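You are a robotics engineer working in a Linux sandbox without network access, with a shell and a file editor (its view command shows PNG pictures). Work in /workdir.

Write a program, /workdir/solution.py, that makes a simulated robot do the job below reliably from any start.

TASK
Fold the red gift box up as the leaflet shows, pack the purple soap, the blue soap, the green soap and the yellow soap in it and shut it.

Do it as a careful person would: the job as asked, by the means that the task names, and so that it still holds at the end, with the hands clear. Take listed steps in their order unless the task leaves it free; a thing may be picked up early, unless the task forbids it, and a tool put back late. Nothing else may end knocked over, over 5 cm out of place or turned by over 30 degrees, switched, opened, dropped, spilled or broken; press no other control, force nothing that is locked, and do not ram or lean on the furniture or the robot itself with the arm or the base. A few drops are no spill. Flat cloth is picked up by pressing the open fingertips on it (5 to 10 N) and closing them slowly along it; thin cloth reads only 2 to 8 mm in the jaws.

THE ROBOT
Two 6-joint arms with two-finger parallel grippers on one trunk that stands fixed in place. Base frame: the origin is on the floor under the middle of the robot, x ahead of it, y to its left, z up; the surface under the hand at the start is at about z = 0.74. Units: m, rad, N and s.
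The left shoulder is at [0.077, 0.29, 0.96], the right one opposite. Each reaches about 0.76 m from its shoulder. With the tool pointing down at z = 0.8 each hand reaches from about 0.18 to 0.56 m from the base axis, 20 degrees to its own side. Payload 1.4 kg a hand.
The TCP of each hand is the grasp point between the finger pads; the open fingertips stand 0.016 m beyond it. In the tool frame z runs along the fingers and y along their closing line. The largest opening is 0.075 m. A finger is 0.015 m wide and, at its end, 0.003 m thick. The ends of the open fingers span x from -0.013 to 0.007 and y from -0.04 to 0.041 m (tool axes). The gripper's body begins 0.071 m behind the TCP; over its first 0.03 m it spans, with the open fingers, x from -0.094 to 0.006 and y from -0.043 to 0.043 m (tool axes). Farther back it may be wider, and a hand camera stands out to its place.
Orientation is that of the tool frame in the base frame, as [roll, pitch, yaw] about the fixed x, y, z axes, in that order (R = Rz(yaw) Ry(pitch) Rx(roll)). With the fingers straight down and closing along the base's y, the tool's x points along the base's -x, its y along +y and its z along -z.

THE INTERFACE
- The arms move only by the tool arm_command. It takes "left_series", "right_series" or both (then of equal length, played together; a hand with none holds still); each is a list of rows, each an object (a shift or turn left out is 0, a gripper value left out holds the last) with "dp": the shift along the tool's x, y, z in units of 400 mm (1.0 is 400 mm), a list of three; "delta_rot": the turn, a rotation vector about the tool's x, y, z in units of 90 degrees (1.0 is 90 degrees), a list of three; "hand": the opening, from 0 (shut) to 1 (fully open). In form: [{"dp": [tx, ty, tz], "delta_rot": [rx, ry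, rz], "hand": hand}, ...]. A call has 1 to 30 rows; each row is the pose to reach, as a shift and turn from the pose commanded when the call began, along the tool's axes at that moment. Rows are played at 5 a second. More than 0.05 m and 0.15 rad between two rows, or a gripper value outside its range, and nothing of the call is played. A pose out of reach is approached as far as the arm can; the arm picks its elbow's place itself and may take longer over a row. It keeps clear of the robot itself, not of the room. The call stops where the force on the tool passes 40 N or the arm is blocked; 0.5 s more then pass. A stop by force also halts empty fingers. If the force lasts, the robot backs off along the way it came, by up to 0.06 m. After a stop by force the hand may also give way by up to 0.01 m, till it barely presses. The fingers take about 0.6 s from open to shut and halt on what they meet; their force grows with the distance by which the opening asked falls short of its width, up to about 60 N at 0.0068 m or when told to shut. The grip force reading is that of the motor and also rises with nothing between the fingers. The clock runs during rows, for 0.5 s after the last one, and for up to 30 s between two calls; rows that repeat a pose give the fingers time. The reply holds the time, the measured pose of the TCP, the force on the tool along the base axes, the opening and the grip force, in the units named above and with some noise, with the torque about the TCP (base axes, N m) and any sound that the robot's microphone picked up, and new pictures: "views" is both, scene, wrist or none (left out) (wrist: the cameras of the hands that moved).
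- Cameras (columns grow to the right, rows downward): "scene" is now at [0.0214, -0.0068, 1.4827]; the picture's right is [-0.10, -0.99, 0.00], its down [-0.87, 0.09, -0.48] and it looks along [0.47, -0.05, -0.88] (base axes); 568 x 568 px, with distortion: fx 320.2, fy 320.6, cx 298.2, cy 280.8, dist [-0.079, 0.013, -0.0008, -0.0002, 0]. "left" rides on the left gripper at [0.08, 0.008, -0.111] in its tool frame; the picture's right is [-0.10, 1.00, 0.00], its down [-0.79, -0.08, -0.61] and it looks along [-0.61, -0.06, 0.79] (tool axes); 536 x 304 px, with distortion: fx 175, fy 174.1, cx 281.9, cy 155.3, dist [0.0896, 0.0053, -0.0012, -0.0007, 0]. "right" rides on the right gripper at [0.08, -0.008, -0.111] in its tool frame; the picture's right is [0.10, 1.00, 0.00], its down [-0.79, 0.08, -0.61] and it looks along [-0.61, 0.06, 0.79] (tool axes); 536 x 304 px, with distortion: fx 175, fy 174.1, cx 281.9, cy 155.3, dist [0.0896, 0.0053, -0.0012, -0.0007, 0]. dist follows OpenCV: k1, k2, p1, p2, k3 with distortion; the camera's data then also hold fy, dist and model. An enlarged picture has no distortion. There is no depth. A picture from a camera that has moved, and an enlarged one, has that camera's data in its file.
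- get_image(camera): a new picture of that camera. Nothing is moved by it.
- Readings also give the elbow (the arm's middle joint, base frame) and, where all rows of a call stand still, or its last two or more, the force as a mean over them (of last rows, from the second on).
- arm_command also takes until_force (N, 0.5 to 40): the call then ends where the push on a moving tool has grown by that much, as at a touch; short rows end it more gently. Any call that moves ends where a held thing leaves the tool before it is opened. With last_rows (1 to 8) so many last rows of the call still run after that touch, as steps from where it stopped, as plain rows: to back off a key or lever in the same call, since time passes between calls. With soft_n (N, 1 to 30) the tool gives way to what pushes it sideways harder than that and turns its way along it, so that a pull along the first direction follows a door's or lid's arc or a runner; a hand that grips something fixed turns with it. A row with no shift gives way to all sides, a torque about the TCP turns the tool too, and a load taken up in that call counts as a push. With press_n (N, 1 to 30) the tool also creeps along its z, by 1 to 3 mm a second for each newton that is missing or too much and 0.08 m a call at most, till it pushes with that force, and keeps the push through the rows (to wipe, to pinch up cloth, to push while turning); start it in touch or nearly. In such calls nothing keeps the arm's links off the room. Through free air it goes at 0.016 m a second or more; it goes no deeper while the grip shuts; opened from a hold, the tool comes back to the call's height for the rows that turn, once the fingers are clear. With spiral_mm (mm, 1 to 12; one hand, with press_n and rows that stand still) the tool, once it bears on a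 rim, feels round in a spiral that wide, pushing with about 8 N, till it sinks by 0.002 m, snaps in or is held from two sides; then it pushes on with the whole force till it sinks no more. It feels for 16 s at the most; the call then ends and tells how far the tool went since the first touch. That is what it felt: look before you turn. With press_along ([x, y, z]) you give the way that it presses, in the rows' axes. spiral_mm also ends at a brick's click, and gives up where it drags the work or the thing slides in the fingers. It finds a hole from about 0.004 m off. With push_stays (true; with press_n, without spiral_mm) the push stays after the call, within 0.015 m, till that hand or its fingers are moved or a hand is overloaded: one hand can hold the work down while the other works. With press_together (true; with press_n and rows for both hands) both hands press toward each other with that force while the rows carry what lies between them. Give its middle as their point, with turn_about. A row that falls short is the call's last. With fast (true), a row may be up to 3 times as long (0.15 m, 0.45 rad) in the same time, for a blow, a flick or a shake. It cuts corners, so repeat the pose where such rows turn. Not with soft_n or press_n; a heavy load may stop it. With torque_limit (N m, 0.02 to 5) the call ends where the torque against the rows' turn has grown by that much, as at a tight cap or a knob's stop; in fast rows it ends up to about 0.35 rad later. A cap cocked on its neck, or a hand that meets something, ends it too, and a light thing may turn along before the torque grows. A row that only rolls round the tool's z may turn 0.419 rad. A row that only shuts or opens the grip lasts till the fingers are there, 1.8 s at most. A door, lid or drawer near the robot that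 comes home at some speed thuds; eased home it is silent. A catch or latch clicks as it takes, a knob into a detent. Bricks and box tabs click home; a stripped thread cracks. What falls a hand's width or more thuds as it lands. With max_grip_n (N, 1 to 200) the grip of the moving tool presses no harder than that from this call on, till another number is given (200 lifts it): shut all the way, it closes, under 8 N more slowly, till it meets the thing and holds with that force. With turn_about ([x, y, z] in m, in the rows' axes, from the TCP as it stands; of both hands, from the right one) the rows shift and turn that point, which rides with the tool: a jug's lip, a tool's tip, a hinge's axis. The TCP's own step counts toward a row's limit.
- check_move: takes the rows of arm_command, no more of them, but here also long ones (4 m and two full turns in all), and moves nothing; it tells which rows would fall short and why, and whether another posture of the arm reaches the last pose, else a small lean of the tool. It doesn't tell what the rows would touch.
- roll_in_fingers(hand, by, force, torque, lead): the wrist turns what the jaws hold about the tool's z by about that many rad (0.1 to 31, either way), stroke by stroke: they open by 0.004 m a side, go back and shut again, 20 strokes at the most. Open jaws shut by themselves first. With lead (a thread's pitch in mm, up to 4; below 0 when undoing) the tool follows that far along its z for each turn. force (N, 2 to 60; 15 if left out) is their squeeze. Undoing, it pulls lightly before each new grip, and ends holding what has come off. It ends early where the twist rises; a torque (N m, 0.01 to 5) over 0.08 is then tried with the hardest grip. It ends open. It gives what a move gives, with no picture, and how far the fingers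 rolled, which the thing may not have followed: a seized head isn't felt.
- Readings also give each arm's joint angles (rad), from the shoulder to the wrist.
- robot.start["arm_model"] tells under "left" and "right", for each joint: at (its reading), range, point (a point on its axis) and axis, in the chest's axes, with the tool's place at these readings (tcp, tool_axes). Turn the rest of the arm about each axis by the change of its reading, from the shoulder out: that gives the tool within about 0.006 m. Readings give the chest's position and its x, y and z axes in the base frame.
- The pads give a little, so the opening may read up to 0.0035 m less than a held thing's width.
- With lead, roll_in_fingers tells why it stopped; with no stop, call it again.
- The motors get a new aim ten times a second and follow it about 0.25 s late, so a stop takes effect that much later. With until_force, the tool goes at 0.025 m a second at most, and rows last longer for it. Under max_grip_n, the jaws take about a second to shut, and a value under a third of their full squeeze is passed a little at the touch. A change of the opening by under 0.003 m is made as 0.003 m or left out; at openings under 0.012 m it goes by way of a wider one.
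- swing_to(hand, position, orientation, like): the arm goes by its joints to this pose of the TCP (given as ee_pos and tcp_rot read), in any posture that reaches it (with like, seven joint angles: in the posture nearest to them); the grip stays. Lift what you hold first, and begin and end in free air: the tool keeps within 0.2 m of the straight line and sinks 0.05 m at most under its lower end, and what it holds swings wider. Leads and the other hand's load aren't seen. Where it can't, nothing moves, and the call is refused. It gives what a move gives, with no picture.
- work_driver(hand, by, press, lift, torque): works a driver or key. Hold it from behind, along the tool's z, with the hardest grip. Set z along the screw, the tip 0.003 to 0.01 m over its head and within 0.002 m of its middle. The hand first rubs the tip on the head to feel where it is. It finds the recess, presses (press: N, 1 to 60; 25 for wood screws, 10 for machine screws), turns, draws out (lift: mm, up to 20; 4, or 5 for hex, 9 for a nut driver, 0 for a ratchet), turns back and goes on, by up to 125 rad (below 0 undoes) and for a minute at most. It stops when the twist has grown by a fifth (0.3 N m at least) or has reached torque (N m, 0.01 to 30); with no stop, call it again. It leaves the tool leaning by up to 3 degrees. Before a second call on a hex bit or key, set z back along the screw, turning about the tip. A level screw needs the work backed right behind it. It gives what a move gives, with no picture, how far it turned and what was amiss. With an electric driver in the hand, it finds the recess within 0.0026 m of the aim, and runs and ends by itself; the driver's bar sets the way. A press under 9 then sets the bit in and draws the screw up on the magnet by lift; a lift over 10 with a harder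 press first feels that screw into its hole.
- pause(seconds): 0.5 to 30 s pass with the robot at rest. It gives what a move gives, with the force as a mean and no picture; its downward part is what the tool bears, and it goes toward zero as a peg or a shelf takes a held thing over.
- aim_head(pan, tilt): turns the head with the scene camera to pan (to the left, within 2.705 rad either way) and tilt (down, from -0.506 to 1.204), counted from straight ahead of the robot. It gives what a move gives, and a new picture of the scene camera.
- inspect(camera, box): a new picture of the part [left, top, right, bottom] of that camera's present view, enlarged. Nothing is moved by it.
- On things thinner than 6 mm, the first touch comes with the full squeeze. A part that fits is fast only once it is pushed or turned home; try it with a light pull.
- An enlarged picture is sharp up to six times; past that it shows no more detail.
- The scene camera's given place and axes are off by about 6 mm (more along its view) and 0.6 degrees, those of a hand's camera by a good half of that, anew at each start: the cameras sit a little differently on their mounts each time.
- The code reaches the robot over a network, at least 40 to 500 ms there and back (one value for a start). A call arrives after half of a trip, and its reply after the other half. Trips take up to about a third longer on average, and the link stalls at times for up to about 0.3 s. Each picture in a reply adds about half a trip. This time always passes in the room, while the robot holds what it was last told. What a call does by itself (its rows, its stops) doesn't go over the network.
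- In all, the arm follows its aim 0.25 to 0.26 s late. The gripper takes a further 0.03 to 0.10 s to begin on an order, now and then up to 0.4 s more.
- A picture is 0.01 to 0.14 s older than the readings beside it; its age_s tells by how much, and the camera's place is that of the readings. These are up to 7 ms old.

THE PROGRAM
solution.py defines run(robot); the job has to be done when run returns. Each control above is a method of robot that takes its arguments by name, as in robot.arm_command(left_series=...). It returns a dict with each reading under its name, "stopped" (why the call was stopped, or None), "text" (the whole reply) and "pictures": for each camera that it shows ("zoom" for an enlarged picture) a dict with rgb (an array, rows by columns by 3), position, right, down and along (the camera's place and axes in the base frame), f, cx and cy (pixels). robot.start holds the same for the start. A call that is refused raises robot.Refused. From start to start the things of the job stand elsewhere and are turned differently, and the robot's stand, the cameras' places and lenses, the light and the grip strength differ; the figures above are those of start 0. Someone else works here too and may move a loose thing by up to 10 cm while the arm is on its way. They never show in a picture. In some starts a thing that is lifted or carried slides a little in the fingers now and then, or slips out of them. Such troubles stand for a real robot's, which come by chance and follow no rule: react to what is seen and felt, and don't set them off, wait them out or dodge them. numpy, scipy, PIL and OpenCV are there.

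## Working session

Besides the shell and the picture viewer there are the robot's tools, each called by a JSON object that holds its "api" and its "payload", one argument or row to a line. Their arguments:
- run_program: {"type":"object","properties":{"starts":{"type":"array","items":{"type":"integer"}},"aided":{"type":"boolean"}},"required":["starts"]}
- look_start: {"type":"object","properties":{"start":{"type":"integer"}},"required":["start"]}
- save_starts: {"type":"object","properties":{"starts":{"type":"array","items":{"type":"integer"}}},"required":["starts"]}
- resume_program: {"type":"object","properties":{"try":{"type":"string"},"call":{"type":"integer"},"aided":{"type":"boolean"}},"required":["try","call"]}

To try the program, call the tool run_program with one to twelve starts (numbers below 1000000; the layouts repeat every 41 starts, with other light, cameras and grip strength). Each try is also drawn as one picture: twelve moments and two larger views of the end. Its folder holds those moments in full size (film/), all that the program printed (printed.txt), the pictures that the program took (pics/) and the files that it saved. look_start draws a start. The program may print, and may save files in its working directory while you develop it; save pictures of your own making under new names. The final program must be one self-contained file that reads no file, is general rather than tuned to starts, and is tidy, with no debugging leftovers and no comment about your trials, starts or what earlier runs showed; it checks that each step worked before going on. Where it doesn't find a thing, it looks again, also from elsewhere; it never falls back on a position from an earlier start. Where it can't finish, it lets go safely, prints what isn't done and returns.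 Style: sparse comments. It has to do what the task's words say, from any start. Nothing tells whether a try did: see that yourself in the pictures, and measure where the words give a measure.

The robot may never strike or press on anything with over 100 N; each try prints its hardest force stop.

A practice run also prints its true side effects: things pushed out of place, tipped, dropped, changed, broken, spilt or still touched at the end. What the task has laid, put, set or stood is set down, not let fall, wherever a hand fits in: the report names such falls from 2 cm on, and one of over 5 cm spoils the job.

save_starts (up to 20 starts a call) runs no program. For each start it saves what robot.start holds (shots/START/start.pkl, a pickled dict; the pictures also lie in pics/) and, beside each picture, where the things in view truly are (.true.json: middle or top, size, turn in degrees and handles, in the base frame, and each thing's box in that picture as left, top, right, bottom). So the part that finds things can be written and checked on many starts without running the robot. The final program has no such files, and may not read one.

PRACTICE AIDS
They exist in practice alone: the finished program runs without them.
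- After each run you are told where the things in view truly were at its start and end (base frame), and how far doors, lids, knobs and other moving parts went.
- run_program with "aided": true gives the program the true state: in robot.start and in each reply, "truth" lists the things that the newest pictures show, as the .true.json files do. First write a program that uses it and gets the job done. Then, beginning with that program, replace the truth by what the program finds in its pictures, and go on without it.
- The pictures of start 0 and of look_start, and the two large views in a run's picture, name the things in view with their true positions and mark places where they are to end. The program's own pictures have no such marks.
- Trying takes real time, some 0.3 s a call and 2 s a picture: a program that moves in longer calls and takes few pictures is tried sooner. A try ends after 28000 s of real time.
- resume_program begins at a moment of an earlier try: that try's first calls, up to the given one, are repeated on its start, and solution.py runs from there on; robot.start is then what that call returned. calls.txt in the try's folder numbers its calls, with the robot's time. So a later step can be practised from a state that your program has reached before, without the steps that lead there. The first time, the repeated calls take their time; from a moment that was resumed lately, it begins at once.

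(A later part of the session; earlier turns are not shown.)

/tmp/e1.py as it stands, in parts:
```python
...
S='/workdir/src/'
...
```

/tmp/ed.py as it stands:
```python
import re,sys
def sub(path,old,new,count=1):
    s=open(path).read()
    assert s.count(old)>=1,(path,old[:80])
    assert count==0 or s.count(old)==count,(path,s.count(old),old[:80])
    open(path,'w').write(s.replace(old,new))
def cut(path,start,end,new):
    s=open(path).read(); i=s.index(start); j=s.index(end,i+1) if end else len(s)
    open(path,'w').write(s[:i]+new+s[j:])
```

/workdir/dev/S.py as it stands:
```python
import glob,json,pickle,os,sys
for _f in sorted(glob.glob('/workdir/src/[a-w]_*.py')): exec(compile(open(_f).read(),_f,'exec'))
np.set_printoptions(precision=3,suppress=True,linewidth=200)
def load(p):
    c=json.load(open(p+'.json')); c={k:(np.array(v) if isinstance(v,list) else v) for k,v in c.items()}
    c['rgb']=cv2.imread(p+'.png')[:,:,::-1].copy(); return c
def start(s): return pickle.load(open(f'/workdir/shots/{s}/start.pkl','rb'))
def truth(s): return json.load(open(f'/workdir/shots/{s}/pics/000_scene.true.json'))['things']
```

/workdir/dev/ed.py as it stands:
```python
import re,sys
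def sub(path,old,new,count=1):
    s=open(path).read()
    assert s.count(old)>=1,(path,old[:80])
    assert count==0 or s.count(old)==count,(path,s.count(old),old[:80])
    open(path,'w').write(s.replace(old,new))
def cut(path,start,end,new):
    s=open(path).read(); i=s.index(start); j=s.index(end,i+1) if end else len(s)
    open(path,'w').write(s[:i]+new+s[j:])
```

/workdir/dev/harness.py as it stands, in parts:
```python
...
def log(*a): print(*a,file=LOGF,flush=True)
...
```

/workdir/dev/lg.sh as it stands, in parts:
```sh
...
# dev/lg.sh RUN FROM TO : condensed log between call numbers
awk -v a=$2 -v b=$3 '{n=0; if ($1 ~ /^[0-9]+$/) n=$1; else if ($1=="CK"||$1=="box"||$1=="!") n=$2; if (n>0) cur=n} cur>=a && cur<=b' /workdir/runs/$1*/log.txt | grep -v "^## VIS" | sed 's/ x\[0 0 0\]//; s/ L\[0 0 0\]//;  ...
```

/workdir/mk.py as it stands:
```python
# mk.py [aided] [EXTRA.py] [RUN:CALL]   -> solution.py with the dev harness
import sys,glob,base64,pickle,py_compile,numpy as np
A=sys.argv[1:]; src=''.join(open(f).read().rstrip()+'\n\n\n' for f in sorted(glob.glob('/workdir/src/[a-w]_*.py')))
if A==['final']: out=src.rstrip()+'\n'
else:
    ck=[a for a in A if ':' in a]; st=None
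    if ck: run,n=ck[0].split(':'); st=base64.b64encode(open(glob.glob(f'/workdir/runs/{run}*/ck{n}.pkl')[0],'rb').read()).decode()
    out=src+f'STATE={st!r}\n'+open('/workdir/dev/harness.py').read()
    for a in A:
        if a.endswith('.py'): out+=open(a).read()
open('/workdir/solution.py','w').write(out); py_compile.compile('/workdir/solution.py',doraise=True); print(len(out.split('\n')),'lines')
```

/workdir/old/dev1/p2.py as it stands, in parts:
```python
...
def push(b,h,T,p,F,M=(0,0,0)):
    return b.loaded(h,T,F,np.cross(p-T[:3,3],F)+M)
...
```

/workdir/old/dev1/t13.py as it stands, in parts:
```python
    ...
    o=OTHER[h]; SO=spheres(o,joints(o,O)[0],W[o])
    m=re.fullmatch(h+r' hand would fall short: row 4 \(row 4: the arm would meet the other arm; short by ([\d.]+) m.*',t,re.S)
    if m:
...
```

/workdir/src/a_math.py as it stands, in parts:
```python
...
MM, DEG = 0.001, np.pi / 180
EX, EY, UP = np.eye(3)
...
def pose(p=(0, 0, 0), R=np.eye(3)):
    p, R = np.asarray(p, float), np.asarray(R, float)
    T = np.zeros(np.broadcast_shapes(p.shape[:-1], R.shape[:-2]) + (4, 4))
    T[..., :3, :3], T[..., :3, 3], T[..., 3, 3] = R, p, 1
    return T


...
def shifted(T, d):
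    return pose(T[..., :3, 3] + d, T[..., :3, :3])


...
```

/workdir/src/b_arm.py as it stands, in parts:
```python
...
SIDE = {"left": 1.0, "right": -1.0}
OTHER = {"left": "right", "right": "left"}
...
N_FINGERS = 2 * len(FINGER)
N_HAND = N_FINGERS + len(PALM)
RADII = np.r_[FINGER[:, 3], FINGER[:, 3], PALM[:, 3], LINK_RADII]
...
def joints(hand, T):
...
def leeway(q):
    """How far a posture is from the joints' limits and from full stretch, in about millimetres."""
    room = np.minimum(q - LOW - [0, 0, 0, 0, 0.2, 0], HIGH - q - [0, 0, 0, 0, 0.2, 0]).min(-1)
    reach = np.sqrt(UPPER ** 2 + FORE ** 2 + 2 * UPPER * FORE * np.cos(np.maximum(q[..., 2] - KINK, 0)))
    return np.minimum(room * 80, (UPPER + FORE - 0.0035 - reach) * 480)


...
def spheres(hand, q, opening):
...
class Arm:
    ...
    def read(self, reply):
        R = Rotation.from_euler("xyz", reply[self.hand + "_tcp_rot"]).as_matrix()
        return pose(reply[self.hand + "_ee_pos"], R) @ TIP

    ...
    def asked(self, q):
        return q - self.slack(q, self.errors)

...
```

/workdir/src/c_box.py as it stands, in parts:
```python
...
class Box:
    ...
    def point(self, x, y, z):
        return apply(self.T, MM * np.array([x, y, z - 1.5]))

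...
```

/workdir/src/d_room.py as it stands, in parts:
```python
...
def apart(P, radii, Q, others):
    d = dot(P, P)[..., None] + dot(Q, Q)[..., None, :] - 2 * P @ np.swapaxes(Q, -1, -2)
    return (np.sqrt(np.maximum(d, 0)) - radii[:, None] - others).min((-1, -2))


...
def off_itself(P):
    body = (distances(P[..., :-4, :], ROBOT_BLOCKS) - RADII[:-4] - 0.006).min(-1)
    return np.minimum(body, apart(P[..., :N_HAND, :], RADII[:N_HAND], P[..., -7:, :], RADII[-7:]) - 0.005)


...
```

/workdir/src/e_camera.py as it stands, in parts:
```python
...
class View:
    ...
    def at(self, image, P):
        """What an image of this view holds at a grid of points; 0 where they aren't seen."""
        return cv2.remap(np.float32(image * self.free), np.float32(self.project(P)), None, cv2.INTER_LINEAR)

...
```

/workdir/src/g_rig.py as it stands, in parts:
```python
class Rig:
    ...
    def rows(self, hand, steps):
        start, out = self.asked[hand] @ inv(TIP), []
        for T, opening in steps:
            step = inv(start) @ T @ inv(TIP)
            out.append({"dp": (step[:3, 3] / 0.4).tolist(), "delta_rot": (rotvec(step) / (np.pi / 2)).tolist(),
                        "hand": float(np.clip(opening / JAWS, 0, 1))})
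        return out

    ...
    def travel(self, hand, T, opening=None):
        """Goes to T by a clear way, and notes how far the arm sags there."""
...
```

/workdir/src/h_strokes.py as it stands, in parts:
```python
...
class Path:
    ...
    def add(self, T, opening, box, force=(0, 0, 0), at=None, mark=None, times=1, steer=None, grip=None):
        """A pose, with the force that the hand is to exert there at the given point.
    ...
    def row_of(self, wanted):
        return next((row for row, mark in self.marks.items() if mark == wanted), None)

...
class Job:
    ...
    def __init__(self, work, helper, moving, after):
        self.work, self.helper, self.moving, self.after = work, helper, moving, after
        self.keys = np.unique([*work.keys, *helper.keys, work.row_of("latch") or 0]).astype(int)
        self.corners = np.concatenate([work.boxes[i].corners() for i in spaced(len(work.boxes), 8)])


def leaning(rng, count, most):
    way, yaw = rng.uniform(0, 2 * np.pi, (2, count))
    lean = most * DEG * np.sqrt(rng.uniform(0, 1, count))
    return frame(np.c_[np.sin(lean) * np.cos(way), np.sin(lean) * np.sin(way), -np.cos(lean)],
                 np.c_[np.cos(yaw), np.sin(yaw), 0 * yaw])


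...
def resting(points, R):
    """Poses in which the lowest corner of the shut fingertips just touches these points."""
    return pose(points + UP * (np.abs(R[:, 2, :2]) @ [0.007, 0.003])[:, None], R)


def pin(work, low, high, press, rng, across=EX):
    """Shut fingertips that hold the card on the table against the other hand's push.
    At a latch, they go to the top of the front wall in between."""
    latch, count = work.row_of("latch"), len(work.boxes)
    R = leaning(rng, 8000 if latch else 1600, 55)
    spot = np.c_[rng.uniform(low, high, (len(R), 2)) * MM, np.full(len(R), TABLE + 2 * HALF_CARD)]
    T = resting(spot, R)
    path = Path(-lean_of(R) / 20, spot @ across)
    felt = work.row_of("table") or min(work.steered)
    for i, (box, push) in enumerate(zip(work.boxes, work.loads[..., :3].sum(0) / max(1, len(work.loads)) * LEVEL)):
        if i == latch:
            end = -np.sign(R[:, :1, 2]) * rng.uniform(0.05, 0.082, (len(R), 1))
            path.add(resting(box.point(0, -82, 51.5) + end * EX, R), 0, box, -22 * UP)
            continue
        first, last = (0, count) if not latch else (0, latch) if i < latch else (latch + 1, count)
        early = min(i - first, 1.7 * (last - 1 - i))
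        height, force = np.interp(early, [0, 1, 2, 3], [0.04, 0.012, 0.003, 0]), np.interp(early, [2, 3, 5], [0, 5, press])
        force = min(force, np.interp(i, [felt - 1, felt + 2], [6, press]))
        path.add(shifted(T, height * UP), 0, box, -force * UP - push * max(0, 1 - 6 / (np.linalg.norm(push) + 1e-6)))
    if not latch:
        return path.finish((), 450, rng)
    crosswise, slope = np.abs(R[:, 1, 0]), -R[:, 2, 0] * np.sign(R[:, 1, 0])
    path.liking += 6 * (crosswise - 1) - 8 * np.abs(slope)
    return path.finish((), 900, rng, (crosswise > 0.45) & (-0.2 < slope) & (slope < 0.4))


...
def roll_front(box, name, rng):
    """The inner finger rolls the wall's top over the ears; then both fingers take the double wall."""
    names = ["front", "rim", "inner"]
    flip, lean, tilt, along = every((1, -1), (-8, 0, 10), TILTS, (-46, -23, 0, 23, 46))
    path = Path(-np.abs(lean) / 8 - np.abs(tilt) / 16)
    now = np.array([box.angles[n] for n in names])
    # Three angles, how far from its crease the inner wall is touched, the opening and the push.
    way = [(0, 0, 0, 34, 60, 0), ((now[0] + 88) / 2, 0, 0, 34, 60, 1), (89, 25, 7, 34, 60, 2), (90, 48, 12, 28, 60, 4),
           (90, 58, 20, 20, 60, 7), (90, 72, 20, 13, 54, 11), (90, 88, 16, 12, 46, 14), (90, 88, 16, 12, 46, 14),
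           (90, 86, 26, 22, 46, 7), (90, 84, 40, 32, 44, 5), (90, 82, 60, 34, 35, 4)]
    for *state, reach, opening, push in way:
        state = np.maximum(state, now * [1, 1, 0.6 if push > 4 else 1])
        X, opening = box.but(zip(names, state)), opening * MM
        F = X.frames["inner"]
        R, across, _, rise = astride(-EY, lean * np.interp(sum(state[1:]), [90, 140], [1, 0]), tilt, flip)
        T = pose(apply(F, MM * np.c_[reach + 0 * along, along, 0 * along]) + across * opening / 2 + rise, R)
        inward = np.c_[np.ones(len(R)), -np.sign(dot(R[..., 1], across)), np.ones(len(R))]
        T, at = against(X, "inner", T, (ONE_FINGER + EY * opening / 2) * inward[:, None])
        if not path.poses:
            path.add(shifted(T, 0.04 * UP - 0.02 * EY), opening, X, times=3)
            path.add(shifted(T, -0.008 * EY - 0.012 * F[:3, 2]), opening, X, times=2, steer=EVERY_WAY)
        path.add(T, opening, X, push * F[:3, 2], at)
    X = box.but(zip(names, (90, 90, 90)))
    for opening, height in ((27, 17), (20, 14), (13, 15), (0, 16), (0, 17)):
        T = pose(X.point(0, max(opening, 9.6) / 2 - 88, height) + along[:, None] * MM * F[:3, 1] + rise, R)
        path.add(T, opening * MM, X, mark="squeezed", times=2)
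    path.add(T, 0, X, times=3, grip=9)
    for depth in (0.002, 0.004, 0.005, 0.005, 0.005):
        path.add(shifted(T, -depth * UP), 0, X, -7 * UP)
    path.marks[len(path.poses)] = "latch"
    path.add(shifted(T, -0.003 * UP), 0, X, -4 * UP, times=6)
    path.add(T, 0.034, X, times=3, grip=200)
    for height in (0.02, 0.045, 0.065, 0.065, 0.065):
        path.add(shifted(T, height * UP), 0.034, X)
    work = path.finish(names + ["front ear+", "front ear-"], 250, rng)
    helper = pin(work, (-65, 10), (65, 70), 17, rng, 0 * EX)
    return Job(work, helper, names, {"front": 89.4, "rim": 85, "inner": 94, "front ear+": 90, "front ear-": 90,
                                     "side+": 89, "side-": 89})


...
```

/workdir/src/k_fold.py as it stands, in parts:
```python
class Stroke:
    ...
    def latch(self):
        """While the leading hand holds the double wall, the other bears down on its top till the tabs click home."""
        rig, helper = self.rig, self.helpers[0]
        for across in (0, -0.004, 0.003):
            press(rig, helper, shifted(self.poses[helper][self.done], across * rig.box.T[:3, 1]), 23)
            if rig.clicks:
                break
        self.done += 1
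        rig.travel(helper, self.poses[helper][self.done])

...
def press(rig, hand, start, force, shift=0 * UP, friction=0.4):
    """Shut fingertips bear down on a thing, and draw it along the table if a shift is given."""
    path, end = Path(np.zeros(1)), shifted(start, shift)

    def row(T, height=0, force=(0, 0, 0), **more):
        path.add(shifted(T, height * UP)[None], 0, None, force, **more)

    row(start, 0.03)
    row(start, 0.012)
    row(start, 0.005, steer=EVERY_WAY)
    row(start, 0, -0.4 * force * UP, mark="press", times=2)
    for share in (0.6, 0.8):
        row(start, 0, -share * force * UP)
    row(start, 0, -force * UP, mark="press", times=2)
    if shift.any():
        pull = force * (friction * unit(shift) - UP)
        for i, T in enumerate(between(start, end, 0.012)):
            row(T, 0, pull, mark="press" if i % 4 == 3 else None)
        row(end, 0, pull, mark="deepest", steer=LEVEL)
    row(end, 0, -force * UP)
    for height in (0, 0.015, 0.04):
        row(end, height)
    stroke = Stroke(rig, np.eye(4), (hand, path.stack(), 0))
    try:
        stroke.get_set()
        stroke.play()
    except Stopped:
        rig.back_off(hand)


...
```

```bash
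cd /workdir; cat src/d_room.py | sed -n 1,75p; for s in 21 26 16; do grep -h -A1 "^  press\|^  job front" runs/082_start$s/log.txt | grep -v "^--\|^    " | sed 's/right hand out of reach, approached as far as the arm can://; s/the arm would meet the other arm;//' | cut -c1-130 | head -14; done; cat dev/fake.py | head -30
```

```text
SOAP = MM * np.array([68, 44, 21])
TOP = pose([0, 0, TABLE - 0.1]), np.array([2, 2, 0.1])
PLATE = pose([0.054, 0, 0.815]), np.array([0.114, 0.41, 0.042])
MOUNTS = [(pose([0.06, y, 0.9]), np.array([0.05, 0.05, 0.06])) for y in (-0.3, 0.3)]
ROBOT_BLOCKS = [PLATE, (pose([0, 0, 0.8]), np.array([0.045, 0.045, 0.75]))] + MOUNTS


def distances(P, blocks):
    """Signed distance of each point to the nearest block."""
    points = P.reshape(-1, 3).T
    near = np.ones(points.shape[1])
    for T, half in blocks:
        x, y, z = np.abs(T[:3, :3].T @ points - (T[:3, 3] @ T[:3, :3])[:, None]) - half[:, None]
        outside = np.sqrt(np.maximum(x, 0) ** 2 + np.maximum(y, 0) ** 2 + np.maximum(z, 0) ** 2)
        near = np.minimum(near, outside + np.minimum(np.maximum(np.maximum(x, y), z), 0))
    return near.reshape(P.shape[:-1])


def apart(P, radii, Q, others):
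    d = dot(P, P)[..., None] + dot(Q, Q)[..., None, :] - 2 * P @ np.swapaxes(Q, -1, -2)
    return (np.sqrt(np.maximum(d, 0)) - radii[:, None] - others).min((-1, -2))


def off_things(P, blocks, touching):
    """Room between a hand or arm and these blocks. With touching, the fingertips may meet them."""
    spare = distances(P, blocks) - RADII[:P.shape[-2]]
    spare[..., N_FINGERS:] -= 0.006
    if touching:
        spare[..., ENDS] = 1
    return spare.min(-1)


def off_itself(P):
    body = (distances(P[..., :-4, :], ROBOT_BLOCKS) - RADII[:-4] - 0.006).min(-1)
    return np.minimum(body, apart(P[..., :N_HAND, :], RADII[:N_HAND], P[..., -7:, :], RADII[-7:]) - 0.005)


def off_arm(P, other):
    return apart(P, RADII, other, RADII) - 0.008


class Room:
    """What the arms have to keep clear of. The edge's x axis points onto the table."""

    def __init__(self):
        self.edge, self.deep, self.ends = None, None, None
        self.fixtures, self.leaflet = [], []
        self.soaps = {}

    def depth(self, P):
        """How far these points are from falling off the table."""
        x, y, _ = np.moveaxis(apply(inv(self.edge), P), -1, 0)
        return np.minimum.reduce([x, self.deep - x, y - self.ends[0], self.ends[1] - y])

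    def soap_blocks(self, without=()):
        return [(T, SOAP / 2) for name, T in self.soaps.items() if name not in without]

    def off_fixtures(self, P):
        return (distances(P, self.fixtures) - RADII - 0.015).min(-1)

    def clearance(self, P, box=None, others=(), without=(), touching=False):
        things = [TOP] + (box.blocks(without) if box else []) + self.soap_blocks(without)
        return np.minimum.reduce([off_things(P, things, touching), self.off_fixtures(P), off_itself(P)]
                                 + [off_arm(P, other) for other in others])


def find_way(start, goal, spare, margin, rng):
    """A list of postures from start to goal between which nothing is in the way, or None."""
    margin = min(margin, spare(np.array([start, goal])).min() - 0.001)

    def free(a, b):
        steps = int(np.abs((b - a) * [1, 1, 0.7, 0.6, 0.5, 0.3]).max() / 0.02) + 2
        return (spare(np.linspace(a, b, steps)) > margin).all()

    low = np.maximum(np.minimum(start, goal) - 0.7, LOW + 0.1)
  job front ear+ left z [-0.44  0.14 -0.89] x [ 0.4  0.9 -0.1] p [  73. -123.] | pin [-57.  58.] [ 0.05 -0.1  -0.99] from -11
  job front ear- left z [-0.21  0.72 -0.66] x [0.8 0.5 0.3] p [ -93. -129.] | pin [-58.  33.] [-0.07  0.02 -1.  ] from -36
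  job front left z [-0.5   0.04 -0.87] x [ 0.9  0.  -0.5] p [ -18. -152.] | pin [-27.  58.] [-0.15 -0.55 -0.82] from 0,0,0
  job front left z [ 0.  0. -1.] x [1. 0. 0.] p [-46. -74.] | pin [-32.  47.] [-0.21 -0.26 -0.94] from 38,21,3
  press right [ 79. -82.  51.] z [-0.21 -0.26 -0.94] x [-0.76  0.65 -0.01]
  ! 292  row 4 (row 4:  short by 0.017 m and 0.0 rad)
  press right [ 79. -86.  51.] z [-0.21 -0.26 -0.94] x [-0.76  0.65 -0.01]
  ! 295  row 1 (row 1:  short by 0.02 m and 0.0 rad)
  press right [ 79. -79.  51.] z [-0.21 -0.26 -0.94] x [-0.76  0.65 -0.01]
  ! 298  row 1 (row 1:  short by 0.014 m and 0.0 rad)
  job front left z [ 0.  0. -1.] x [1. 0. 0.] p [-46. -74.] | pin [-45.  54.] [-0.22 -0.31 -0.93] from 51,46,61
  press right [ 67. -82.  52.] z [-0.22 -0.31 -0.93] x [-0.49  0.86 -0.17]
  ! 352  row 12 (row 12:  short by 0.005 m and 0.017 rad)
  press right [ 67. -86.  52.] z [-0.22 -0.31 -0.93] x [-0.49  0.86 -0.17]
  job front ear+ left z [-0.12  0.76 -0.63] x [-0.1 -0.6 -0.8] p [  87. -127.] | pin [-18.  28.] [ 0.03  0.05 -1.  ] from -41
  job front ear- left z [ 0.24  0.71 -0.67] x [ 0.1 -0.7 -0.7] p [ -86. -127.] | pin [32. 20.] [ 0.03  0.03 -1.  ] from -41
  job front left z [-0.5   0.04 -0.87] x [ 0.9  0.  -0.5] p [ -18. -152.] | pin [-40.  47.] [ 0.22 -0.41 -0.88] from 0,0,0
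  job front left z [-0.17  0.   -0.98] x [ 1.   0.  -0.2] p [ 46. -74.] | pin [-51.  21.] [ 0.09 -0.13 -0.99] from 38,23,4
  press right [-64. -82.  51.] z [ 0.09 -0.13 -0.99] x [ 0.08 -0.99  0.14]
  press right [-64. -86.  51.] z [ 0.09 -0.13 -0.99] x [ 0.08 -0.99  0.14]
  press right [-64. -79.  51.] z [ 0.09 -0.13 -0.99] x [ 0.08 -0.99  0.14]
  job front left z [-0.17  0.   -0.98] x [ 1.   0.  -0.2] p [ 46. -74.] | pin [64. 62.] [ 0.06 -0.17 -0.98] from 53,53,67
  press right [-64. -82.  51.] z [ 0.06 -0.17 -0.98] x [ 0.35 -0.92  0.18]
  ! 342  row 21 (row 21:  short by 0.028 m and 0.07 rad)
  press right [-64. -86.  51.] z [ 0.06 -0.17 -0.98] x [ 0.35 -0.92  0.18]
  job front ear+ left z [-0.37  0.08 -0.93] x [-0.5  0.8  0.3] p [  90. -128.] | pin [-36.   2.] [ 0.27  0.12 -0.96] from -38
  job front ear- left z [-0.31  0.69 -0.66] x [0.8 0.6 0.2] p [ -95. -129.] | pin [-42.  18.] [-0.06 -0.15 -0.99] from -38
  job front left z [-0.34  0.04 -0.94] x [ 0.9  0.  -0.3] p [   0. -152.] | pin [-24.  60.] [ 0.32 -0.68 -0.66] from 0,0,0
  job front left z [-0.34  0.   -0.94] x [ 0.9  0.  -0.3] p [ 46. -74.] | pin [-0. 53.] [ 0.03 -0.18 -0.98] from 37,20,3
  press right [-73. -82.  51.] z [ 0.03 -0.18 -0.98] x [ 0.8   0.6  -0.08]
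  press right [-73. -86.  51.] z [ 0.03 -0.18 -0.98] x [ 0.8   0.6  -0.08]
  press right [-73. -79.  51.] z [ 0.03 -0.18 -0.98] x [ 0.8   0.6  -0.08]
  job front left z [-0.34  0.   -0.94] x [ 0.9  0.  -0.3] p [  0. -74.] | pin [-36.  56.] [ 0.33 -0.41 -0.85] from 51,48,62
  press right [-82. -82.  53.] z [ 0.33 -0.41 -0.85] x [ 0.38  0.88 -0.28]
  press right [-82. -86.  53.] z [ 0.33 -0.41 -0.85] x [ 0.38  0.88 -0.28]
  press right [-82. -79.  53.] z [ 0.33 -0.41 -0.85] x [ 0.38  0.88 -0.28]
  job front left z [-0.34  0.   -0.94] x [ 0.9  0.  -0.3] p [ 46. -74.] | pin [18. 36.] [ 0.32 -0.32 -0.89] from 51,49,63
  job front left z [-0.5   0.   -0.87] x [ 0.9  0.  -0.5] p [ 46. -74.] | pin [-19.  21.] [ 0.22 -0.3  -0.93] from 54,48,63
  press right [-67. -82.  52.] z [ 0.22 -0.3  -0.93] x [ 0.53  0.83 -0.15]
exec(open('/workdir/dev/lay.py').read().split("if __name__")[0])
class FakeRobot:
    def __init__(s,n): s.start=start(n)
def fixtures(edge,y):
    return [(edge@pose([0.343,y,0],turn([0,34*DEG,0]))@pose([0.1,0,0.165]),np.array([0.1,0.21,0.165])),(edge@pose([0.63,0,0]),np.array([0.1,2,2]))]
def fake(n):
    L=LAY[n%41]; r=Rig(FakeRobot(n)); r.room.edge=L['edge']; r.room.fixtures=fixtures(L['edge'],apply(inv(L['edge']),L['leaflet'][:3,3])[1]); r.box=Box(L['T'])
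    r.room.deep=0.53; r.room.ends=(L['ends'][1]-1.22,L['ends'][1]-0.005); r.room.soaps=dict(enumerate(L['soaps'])); return r
def all_jobs(rng):
    B=Box(HOME); J=[]
    for make,names in STAGES:
        for n in names: j=make(B,n,rng); B=B.but(j.after); J.append((n,j))
    return J
def explain(r,j,place,b):
    sc,h,a,c=b
    if h is None: print('none'); return
    S={}
    for tag,hand,path,w in(('W',h,j.work,a),('H',OTHER[h],j.helper,c)):
        T=place@path.poses[w]; q=r.arm[hand].solve(T); qa=q+give(hand,q,loads_at(place,path.loads[w])); P,Q=spheres(hand,q,path.openings),spheres(hand,qa,path.openings); S[tag]=P,Q
        k=len(T)//3; z=path.poses[w,k,:3,2]
        print('  ',tag,hand[0],'lik %.1f spare %.0f lee %.0f/%.0f fix %.0f self %.0f/%.0f'%(path.liking[w],path.spare[w],leeway(q).min(),leeway(qa).min(),r.room.off_fixtures(P).min()*1e3,off_itself(P).min()*1e3,off_itself(Q).min()*1e3),'z',z.round(2),'x',path.poses[w,k,:3,0].round(1),'p',(path.poses[w,k,:2,3]*1e3).round(),'q',qa[np.argmin(leeway(qa))].round(2))
    print('   score %.1f fit %.0f arms %.0f/%.0f'%(sc,box_fits(r.room,j.corners,place),*[apart(S['W'][i],RADII,S['H'][i],RADII).min()*1e3-8 for i in(0,1)]))
def at(r,d,al,y):
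    E=r.room.edge; c=apply(inv(E),r.box.T[:3,3]); p=apply(E,[d,c[1]+al,0]); return Box(lying(p[0],p[1],np.arctan2(E[1,0],E[0,0])+np.pi+y*DEG)).place
```

```bash
cd /workdir; cat > dev/x_arms.py <<'EOF'
def MAIN(s):
    rng=np.random.default_rng(int(s.reply['left_ee_pos'][0]*1e4)); D=[]; arm=s.arm
    s.room.fixtures=[(pose([0.9,0,0]),np.array([0.05,2,2]))]
    def rand(h,n,c,r):
        T=pose(c+rng.uniform(-1,1,(n,3))*r,leaning(rng,n,50)); q=joints(h,T); P=spheres(h,q,0.01)
        ok=(leeway(q)>8)&(off_itself(P)>0.01)&(P[...,2].min(-1)>0.83); return T[ok],q[ok],P[ok]
    for k in range(10):
        a,b=('left','right') if k%2 else ('right','left')
        s.travel(b,arm[b].at([-0.8,-0.45,1.8,1.42,np.pi/2,0]),0.01)
        T,q,P=rand(a,300,[0.3,0,0.88],[0.08,0.1,0.01]); s.travel(a,T[0],0.01); s.trim[a]*=0
        qa=joints(a,s.asked[a]); Pa=spheres(a,qa,0.01)
        T,q,P=rand(b,20000,T[0][:3,3]+[0,0.1*SIDE[b],0],[0.15,0.12,0.03]); g=apart(P,RADII,Pa,RADII); m=(g>0.004)&(g<0.05); T,q,g=T[m],q[m],g[m]
        for c in range(14):
            i=[rng.integers(len(T))]; left=set(range(len(T)))-set(i)
            while len(i)<22:
                L=np.array(list(left)); d=np.abs((q[L]-q[i[-1]])*[2,2,1,1,1,0.6]).max(1); j=L[np.argsort(d)[rng.integers(3)]]; i.append(j); left.remove(j)
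            far=[arm[b].at(q[i[0]]+[-0.5,0,0,0,0,0]),arm[b].at(q[i[0]]+[-0.2,0,0,0,0,0])]
            try: t=s.robot.check_move(**{b+'_series':s.rows(b,[(X,0.01) for X in far+list(T[i])])})['text']
            except s.robot.Refused as e: t='REFUSED %s'%e
            D.append(dict(a=a,qa=qa,qm=joints(a,arm[a].read(s.reply)),q=q[i],text=t))
        log(k,len(T),t[:400])
    pickle.dump(D,open('arms.pkl','wb'))
LOOK_AWAY=True
EOF
python mk.py dev/x_arms.py
```

```text
2647 lines
```

{"api": "run_program", "payload": {
  "starts": [0],
  "aided": true
}}

```text
start 0: the program ran to its end; ended at 126 s after 161 calls; force stops 0; side effects: none; picture: runs/086_start0/film.png
truly, at the start (base frame, m): red gift box middle [0.401, -0.169, 0.741], turned 145.0 degrees; soap middle [0.552, 0.159, 0.75], turned -144.0 degrees; red gift box inside top [0.4, -0.17, 0.743], turned 145.0 degrees; soap middle [0.399, 0.144, 0.75], turned 167.0 degrees; soap middle [0.341, 0.048, 0.75], turned -33.0 degrees; soap middle [0.546, 0.067, 0.75], turned -100.0 degrees; red gift box right side middle [0.307, -0.102, 0.741], turned to 0.0 degrees (shut 90.0, open 0.0); red gift box right back ear middle [0.243, -0.192, 0.741], turned to 0.0 degrees (shut 90.0, open 0.0); red gift box right front ear middle [0.372, -0.01, 0.741], turned to -0.0 degrees (shut 90.0, open 0.0); red gift box back wall middle [0.337, -0.259, 0.741], turned to -0.0 degrees (shut 90.0, open 0.0); red gift box right lid wing middle [0.188, -0.287, 0.741], turned to 0.0 degrees (shut 90.0, open 0.0); red gift box front wall middle [0.466, -0.079, 0.741], turned to -0.0 degrees (shut 90.0, open 0.0); red gift box inner wall middle [0.497, -0.035, 0.741], turned to -0.0 degrees (shut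 90.0, open 0.0); red gift box wall top middle [0.481, -0.056, 0.741], turned to -0.0 degrees (shut 90.0, open 0.0); red gift box lid middle [0.276, -0.345, 0.741], turned to 0.0 degrees (shut 90.0, open 0.0); red gift box left side middle [0.496, -0.236, 0.741], turned to 0.0 degrees (shut 90.0, open 0.0)
truly, at the end (base frame, m): red gift box middle [0.401, -0.169, 0.741], turned 145.0 degrees; soap middle [0.552, 0.159, 0.75], turned -144.0 degrees; red gift box inside top [0.4, -0.17, 0.743], turned 145.0 degrees; soap middle [0.399, 0.144, 0.75], turned 167.0 degrees; soap middle [0.341, 0.048, 0.75], turned -33.0 degrees; soap middle [0.546, 0.067, 0.75], turned -100.0 degrees; red gift box right side middle [0.307, -0.102, 0.741], turned to 0.0 degrees (shut 90.0, open 0.0); red gift box right back ear middle [0.243, -0.192, 0.741], turned to 0.0 degrees (shut 90.0, open 0.0); red gift box right front ear middle [0.372, -0.01, 0.741], turned to -0.0 degrees (shut 90.0, open 0.0); red gift box back wall middle [0.337, -0.259, 0.741], turned to -0.0 degrees (shut 90.0, open 0.0); red gift box front wall middle [0.466, -0.079, 0.741], turned to -0.0 degrees (shut 90.0, open 0.0); red gift box right lid wing middle [0.188, -0.287, 0.741], turned to 0.0 degrees (shut 90.0, open 0.0); red gift box wall top middle [0.481, -0.056, 0.741], turned to -0.0 degrees (shut 90.0, open 0.0); red gift box inner wall middle [0.497, -0.035, 0.741], turned to -0.0 degrees (shut 90.0, open 0.0); red gift box lid flap middle [0.217, -0.428, 0.741], turned to 0.0 degrees (shut 90.0, open 0.0); red gift box lid middle [0.276, -0.345, 0.741], turned to 0.0 degrees (shut 90.0, open 0.0)
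truly, parts that move: red gift box right side turns from 90 (shut) to 0 (open) degrees: 0 at the start, 0 to 0 on the way, 0 at the end; red gift box right back ear turns from 90 (shut) to 0 (open) degrees: 0 at the start, 0 to 0 on the way, 0 at the end; red gift box right front ear turns from 90 (shut) to 0 (open) degrees: -0 at the start, -0 to -0 on the way, -0 at the end; red gift box back wall turns from 90 (shut) to 0 (open) degrees: -0 at the start, -0 to -0 on the way, -0 at the end; red gift box right lid wing turns from 90 (shut) to 0 (open) degrees: 0 at the start, 0 to 0 on the way, 0 at the end; red gift box front wall turns from 90 (shut) to 0 (open) degrees: -0 at the start, -0 to -0 on the way, -0 at the end; red gift box inner wall turns from 90 (shut) to 0 (open) degrees: -0 at the start, -0 to -0 on the way, -0 at the end; red gift box wall top turns from 90 (shut) to 0 (open) degrees: -0 at the start, -0 to -0 on the way, -0 at the end
DONE | n=20 clock=119 t=243
```

```bash
cd /workdir; sed -n 1,4p runs/086_start0/log.txt | cut -c1-420; head -12 dev/lay.py | cut -c1-200
```

```text
0 1570 left hand would fall short: row 1, 2, 3, 4, 5, 6, 7, 8, 9, 10, 11, 12, 13, 14, 15, 16, 17, 18, 19, 20, 21, 22, 23, 24 (row 1: the arm would meet the other arm; short by 0.091 m and 0.332 rad; another posture of the arm reaches the last pose)
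1 1396 right hand would fall short: row 22, 23, 24 (row 22: the arm would meet the other arm; short by 0.033 m and 0.122 rad; another posture of the arm reaches the last pose)
2 1496 left hand would fall short: row 6, 7, 9, 22 (row 6: the arm would meet the other arm; short by 0.034 m and 4.398 rad; another posture of the arm reaches the last pose)
3 1893 every row is in reach
exec(open('/workdir/dev/S.py').read())
def draw(s,ax=None,boxes=(),S=400):
    im=np.full((S,int(S*1.4),3),255,np.uint8); px=lambda P:np.int32(np.c_[(0.7-np.array(P)[:,1])*S,(0.95-np.array(P)[:,0])*S])
    L=LAY[s%41]; E=L['edge']
    cv2.fillPoly(im,[px(apply(E,[[0,-1,0],[0,1,0],[0.53,1,0],[0.53,-1,0]]))],(170,210,235))
    for B,c in [(Box(L['T']),(60,60,220))]+[(B,(0,150,0)) for B in boxes]:
        for n,F in B.frames.items(): cv2.polylines(im,[px(apply(F,OUTLINE[n]))],True,c)
    sq=np.array([[1,1,0],[1,-1,0],[-1,-1,0],[-1,1,0]])
    for T in L['soaps']: cv2.fillPoly(im,[px(apply(T,sq*SOAP/2))],(160,60,60))
    if L['leaflet'] is not None: cv2.polylines(im,[px(apply(L['leaflet'],sq*[0.091,0.21,0]))],True,(0,0,0))
    cv2.polylines(im,[px(sq*[0.114,0.41,0]+[0.054,0,0])],True,(90,90,90))
    for y in(-.3,.3): cv2.circle(im,tuple(px([[0.06,y]])[0]),int(0.49*S),(200,200,200))
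```

```bash
cd /workdir; export OMP_NUM_THREADS=1; cat > dev/t57.py <<'EOF'
exec(open('/workdir/dev/S.py').read())
import pickle,collections
D=pickle.load(open('/workdir/runs/086_start0/arms.pkl','rb')); X=[]
for d in D:
    t=d['text']
    if 'REFUSED' in t: continue
    m=re.search(r'short: row ([0-9, ]+)',t); bad=[int(v) for v in m[1].split(',')] if m else []
    if bad and 'other arm' not in t: continue
    a=d['a']; b=OTHER[a]; Pa=spheres(a,d['qa'],0.01); first=min(bad+[99])
    if first<=3: continue
    for r,q in enumerate(d['q'],3):
        if r in bad and r-1 in bad: continue
        X.append((Pa,spheres(b,q,0.01),r in bad))
A=np.array([x[0] for x in X]); B=np.array([x[1] for x in X]); y=np.array([x[2] for x in X]); print(len(y),y.sum())
Dm=np.linalg.norm(A[:,:,None]-B[:,None],axis=-1)
def show(R):
    G=Dm-R[:,None]-R; g=G.min((1,2))*1e3
    print('gap bins bad/all',[(lo,int(y[(g>=lo)&(g<lo+5)].sum()),int(((g>=lo)&(g<lo+5)).sum())) for lo in range(-25,50,5)])
    return G,g
G,g=show(RADII)
nm=lambda i:'f%d'%(i%15) if i<N_FINGERS else 'p%d'%(i-N_FINGERS) if i<N_HAND else 'L%d'%(i-N_HAND)
C=collections.defaultdict(list); O=collections.defaultdict(list)
for k in range(len(y)):
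    i,j=sorted(np.unravel_index(G[k].argmin(),G[k].shape)); (C if y[k] else O)[nm(i),nm(j)].append(round(g[k]))
for p,v in sorted(C.items(),key=lambda kv:-len(kv[1]))[:24]: print(p,len(v),'bad up to',sorted(v)[-4:],'ok from',sorted(O[p])[:4],len(O[p]))
pickle.dump((A,B,y),open('/tmp/arms.pkl','wb'))
EOF
python dev/t57.py
```

```text
2445 12
gap bins bad/all [(-25, 0, 0), (-20, 0, 0), (-15, 0, 0), (-10, 0, 0), (-5, 0, 0), (0, 2, 40), (5, 3, 295), (10, 2, 295), (15, 1, 298), (20, 1, 317), (25, 2, 301), (30, 1, 248), (35, 0, 236), (40, 0, 211), (45, 0, 204)]
('p10', 'L0') 5 bad up to [5, 5, 13, 13] ok from [4, 4, 5, 5] 498
('L0', 'L4') 2 bad up to [8, 29] ok from [4, 4, 4, 5] 138
('L0', 'L8') 2 bad up to [4, 19] ok from [10, 19, 24, 28] 21
('L0', 'L2') 1 bad up to [33] ok from [7, 7, 7, 8] 19
('L0', 'L3') 1 bad up to [22] ok from [5, 6, 6, 8] 79
('f14', 'p6') 1 bad up to [29] ok from [4, 6, 6, 6] 41
```

```bash
cd /workdir; python - <<'EOF'
import sys; sys.path.insert(0,'dev')
from ed import *
H='src/h_strokes.py'; K='src/k_fold.py'
cut(H,'    # Three angles, how far from its crease','    for *state, reach, opening, push in way:','''    # Three angles, how far from its crease the inner wall is touched, the opening and the push.
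    way = [(0, 0, 0, 34, 60, 0), ((now[0] + 88) / 2, 0, 0, 34, 60, 1), (89, 20, 14, 34, 60, 2), (90, 30, 32, 33, 60, 3),
           (90, 38, 48, 32, 60, 4), (90, 44, 64, 32, 55, 4.5), (90, 49, 80, 32, 48, 4.5), (90, 53, 98, 34, 35, 4)]
''')
sub(H,"state = np.maximum(state, now * [1, 1, 0.6 if push > 4 else 1])","state = np.maximum(state, now)")
cut(H,'    for opening, height in ((27, 17), (20, 14)','    path.add(T, 0.034, X, times=3, grip=200)','''    for opening, height, times, grip in ((27, 17, 2, None), (20, 15, 2, None), (14, 15, 2, None), (0, 15, 7, 8)):
        T = pose(X.point(0, max(opening, 9.6) / 2 - 88, height) + along[:, None] * MM * F[:3, 1] + rise, R)
        path.add(T, opening * MM, X, times=times, grip=grip)
    path.add(T, 0, X, -3 * UP, mark="latch", times=5)
    path.add(T, 0, X, -3 * UP, times=7)
''')
sub(H,'''        if i == latch:
            end = -np.sign(R[:, :1, 2]) * rng.uniform(0.05, 0.082, (len(R), 1))
            path.add(resting(box.point(0, -82, 51.5) + end * EX, R), 0, box, -22 * UP)
            continue
        first, last = (0, count) if not latch else (0, latch) if i < latch else (latch + 1, count)
''','''        if latch and i in (latch, latch + 1):
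            height, force = (51.5, 22) if i == latch else (74, 0)
            path.add(resting(box.point(0, -84, height) + end * EX, R), 0, box, -force * UP)
            continue
        first, last = (0, count) if not latch else (0, latch) if i < latch else (latch + 2, count)
''')
sub(H,'''    felt = work.row_of("table") or min(work.steered)
''','''    felt = work.row_of("table") or min(work.steered)
    end = -np.sign(R[:, :1, 2]) * rng.uniform(0.05, 0.082, (len(R), 1))
''')
sub(H,'''        self.keys = np.unique([*work.keys, *helper.keys, work.row_of("latch") or 0]).astype(int)
''','''        latch = work.row_of("latch")
        self.keys = np.unique([*work.keys, *helper.keys, *((latch, latch + 1) if latch else ())]).astype(int)
''')
sub(H,'''{"front": 89.4, "rim": 85, "inner": 94,''','''{"front": 89.4, "rim": 80, "inner": 100,''')
sub(K,'''        for across in (0, -0.004, 0.003):
            press(rig, helper, shifted(self.poses[helper][self.done], across * rig.box.T[:3, 1]), 23)
            if rig.clicks:
                break
        self.done += 1
''','''        for across, force in ((0, 22), (-4, 24), (4, 24), (-8, 26), (8, 26), (-2, 28), (2, 28)):
            if not rig.clicks:
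                press(rig, helper, shifted(self.poses[helper][self.done], across * MM * rig.box.T[:3, 1]), force)
        self.done += 2
''')
sub(K,"    row(start, 0.03)\n","    row(start, 0.022)\n")
sub(K,"for height in (0, 0.015, 0.04):","for height in (0, 0.012, 0.022):")
EOF
for s in 34 26 16 7; do echo == $s; grep -v "^## VIS" runs/082_start$s/log.txt | awk '/job back ear/{p=1} /job wing/{p=0} p' | grep "job\|^  box\|deepest\|!" | sed 's/ x\[0 0 0\]//; s/^ *//; s/  */ /g; s/ | e\[.*//; s/front [0-9/]* rim.*fe+ [0-9/]*//; s/side- [0-9/]* fe- [0-9/]*//; s/box \([0-9]*\).*moved\(.*\)err.*\] /box \1 \2/; s/(the readings.*//' | cut -c1-150 | head -30; done
```

```text
== 34
job back ear- right z [ 0.1 -0.33 -0.94] x [-0.2 0.9 -0.3] p [-106. 146.] | pin [ 23. -18.] [-0.04 0.6 -0.8 ] from -23
358 19 deepest 176 true 1 d [ 1. -1.] w0 e[-1 3 0] L[-3 0 0] x[2 2 4] F[3 2 1] t-3
box 362  [-0. 0.] -0.1  be+ -24/-23  be- -0/1
job back ear- right z [-0.12 -0.52 -0.85] x [ 0.1 0.8 -0.5] p [-64. 119.] | pin [ 47. -27.] [-0.38 0.16 -0.91] from -0
372 19 deepest 176 true 172 d [-2. -3.] w0 e[2 2 1] L[-3 0 0] x[2 3 7] F[5 1 -1] t-3
374 19 deepest 176 true 172 d [-2. -3.] w0 e[2 1 0] L[-3 0 0] x[1 1 4] F[4 2 3] t-3
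376 19 deepest 176 true 172 d [-2. -3.] w0 e[2 1 -1] L[-3 0 0] x[1 1 2] F[3 3 4] t-3
box 380  [-3. -2.] 1.4  be+ -24/-23  be- 99/99
box 386  [-5. 1.] -0.0  be+ -23  be- 99
job back ear+ right z [ 0.1 -0.64 -0.76] x [ 1. -0.1 0.2] p [107. 146.] | pin [ 43. -14.] [-0.1 -0.14 -0.98] from -23
395 19 deepest 176 true -24 d [ 1. -3.] w0 e[5 4 0] L[3 0 0] x[-3 6 5] F[2 2 1] t3
box 399  [ 1. -2.] 0.0  be+ -24  be- 99
job back ear+ right z [ 0.25 -0.47 -0.84] x [0.9 0.3 0.1] p [128. 159.] | pin [ 61. -20.] [-0.11 0.3 -0.95] from -24
409 19 deepest 176 true -24 d [ 0. -1.] w0 e[6 7 0] L[3 0 0] x[-3 3 3] F[-2 -2 0] t3
box 413  [0. 0.] -0.0  be+ -24/-24  be- 99
job back ear+ right z [-0.06 -0.43 -0.9 ] x [ 0.9 -0.3 0.1] p [102. 143.] | pin [ 30. -26.] [-0.46 0.11 -0.88] from -24
423 19 deepest 176 true -20 d [ 0. -1.] w0 e[5 5 1] L[3 0 0] x[-2 4 5] F[0 4 1] t2
box 427  [-0. -0.] -0.1  be+ -20  be- 99
job back ear+ right z [ 0.18 -0.65 -0.74] x [-0.5 0.6 -0.6] p [ 70. 121.] | pin [-29. -26.] [-0.39 0.22 -0.9 ] from -20
438 19 deepest 176 true 172 d [ 0. -1.] w0 e[4 4 1] L[3 0 0] x[-1 4 5] F[-1 1 3] t2
box 442  [-0. 0.] -0.0  be+ 91  be- 99
== 26
job back ear+ right z [ 0.04 -0.27 -0.96] x [ 0.9 -0.4 0.1] p [129. 147.] | pin [ 56. -39.] [-0.24 0.14 -0.96] from -38
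381 19 deepest 176 true -39 d [-1. 2.] w0 e[5 6 3] L[3 0 0] x[-2 3 3] F[-4 0 -1] t1
box 385  [-0. 0.] -0.1  be+ -37/-39  be- -40/-38
job back ear+ right z [ 0.28 -0.33 -0.9 ] x [ 0.9 -0.3 0.4] p [141. 153.] | pin [ 49. -50.] [ 0.03 0.09 -1. ] from -37
398 19 deepest 176 true -39 d [-1. 1.] w0 e[6 4 3] L[3 0 0] x[-3 3 4] F[-4 0 -2] t1
box 402  [0. 0.] -0.1  be+ -38/-39  be- -40/-38
job back ear+ right z [ 0.19 -0.37 -0.91] x [ 0.7 -0.6 0.4] p [122. 144.] | pin [-26. -46.] [-0.27 -0.03 -0.96] from -38
414 19 deepest 176 true -32 d [-1. 1.] w0 e[6 4 4] L[3 0 0] x[-2 2 2] F[-4 0 -2] t1
box 418  [ 0. -0.] 0.0  be+ -31/-32  be- -40/-38
job back ear+ right z [ 0.11 -0.13 -0.99] x [ 1. -0.1 0.1] p [134. 156.] | pin [ 55. -27.] [ 0.06 0.34 -0.94] from -31
430 19 deepest 176 true -32 d [-0. 2.] w0 e[6 3 2] L[3 0 0] x[-2 1 2] F[-4 0 -3] t-0
box 434  [0. 0.] 0.0  be+ -31/-32  be- -40/-38
job back ear+ right z [ 0.13 -0.58 -0.81] x [ 0.4 -0.7 0.6] p [ 75. 124.] | pin [ 8. -50.] [-0.19 0.12 -0.97] from -31
447 19 deepest 176 true 172 d [-1. 0.] w0 e[4 2 4] L[3 0 0] x[-1 3 2] F[-4 0 0] t3
box 451  [-1. -1.] 0.1  be+ 91/92  be- -40/-38
job back ear- right z [-0.24 -0.46 -0.85] x [ 0.6 0.6 -0.5] p [-83. 128.] | pin [ 55. -26.] [-0.16 0.3 -0.94] from -40
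465 19 deepest 176 true 78 d [-1. 2.] w0 e[-8 2 5] L[-3 0 0] x[2 2 4] F[-1 0 2] t-1
box 469  [-0. 0.] -0.0  be+ 91/92  be- 77/78
job back ear- right z [-0.07 -0.03 -1. ] x [ 0. -1. 0.] p [-45. 81.] | pin [ 41. -29.] [-0.3 -0.05 -0.95] from 77
481 19 deepest 176 true 172 d [-1. 2.] w0 e[3 1 2] L[-3 0 0] x[3 1 4] F[7 2 2] t-3
483 19 deepest 176 true 172 d [-1. 2.] w0 e[3 1 2] L[-3 0 0] x[2 1 3] F[3 1 -1] t-3
485 19 deepest 176 true 172 d [-2. 1.] w0 e[4 0 2] L[-3 0 0] x[2 1 2] F[0 1 3] t-3
487 19 deepest 176 true 172 d [-2. 1.] w0 e[4 1 1] L[-3 0 0] x[1 0 2] F[7 2 2] t-3
box 491  [-0. -0.] 0.1  be+ 91/92  be- 102
box 499  [-2. 4.] -0.4  be+ 91  be- 102
== 16
job back ear- right z [-0.38 -0.24 -0.89] x [ 0.9 0.1 -0.4] p [-90. 131.] | pin [ 59. -36.] [-0.01 -0.07 -1. ] from -37
751 19 deepest 176 true 172 d [-2. -3.] w0 e[-5 -2 6] L[-3 0 0] x[2 4 7] F[5 3 4] t-3
box 755  [-1. -1.] 1.0  be+ -38/-38  be- 90/90
box 761  [-1. 2.] -0.0  be+ -39/-38  be- 91
job back ear+ right z [-0.05 -0.6 -0.8 ] x [-0.2 0.8 -0.6] p [ 79. 126.] | pin [ 56. -39.] [-0.24 0.14 -0.96] from -39
770 19 deepest 176 true 132 d [ 0. -2.] w0 e[3 1 2] L[3 0 0] x[0 5 6] F[0 3 0] t-2
box 774  [3. 2.] -1.6  be+ 73  be- 91/90
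job back ear+ right z [ 0.38 -0.13 -0.92] x [ 0.8 -0.4 0.4] p [47. 82.] | pin [ 52. -23.] [-0.25 0.16 -0.96] from 73
784 19 deepest 176 true 172 d [-0. -2.] w0 e[0 3 2] L[3 0 0] x[-2 1 2] F[-3 1 0] t-3
box 788  [0. 0.] -0.0  be+ 92  be- 91
== 7
job back ear+ left z [-0.31 0.16 -0.94] x [ 0.4 -0.9 -0.3] p [ 74. 124.] | pin [-44. 30.] [ 0.3 -0.2 -0.93] from -26
357 19 deepest 176 true 172 d [-0. -2.] w0 e[0 4 -3] L[3 0 0] x[-2 0 -3] F[-5 0 0] t1
box 361  [ 1. -0.] -0.1  be+ 89  be- -33/-33
job back ear- right z [ 0.11 -0.6 -0.79] x [ 0.2 0.8 -0.6] p [-76. 125.] | pin [57. -5.] [-0.1 0.07 -0.99] from -33
371 19 deepest 176 true 128 d [-1. -2.] w0 e[-1 -1 1] L[-3 0 0] x[0 2 3] F[2 2 1] t-2
box 375  [0. 0.] -0.0  be+ 89/90  be- 64/65
job back ear- right z [-0.33 -0.43 -0.84] x [ 0.2 0.8 -0.5] p [-47. 90.] | pin [ 49. -12.] [-0.11 0.12 -0.99] from 64
385 19 deepest 176 true 172 d [-1. -2.] w0 e[1 1 3] L[-3 0 0] x[3 4 6] F[2 -2 0] t-1
box 389  [-0. -0.] 0.1  be+ 89  be- 90/90
box 396  [1. 1.] 0.5  be+ 90  be- 91
```

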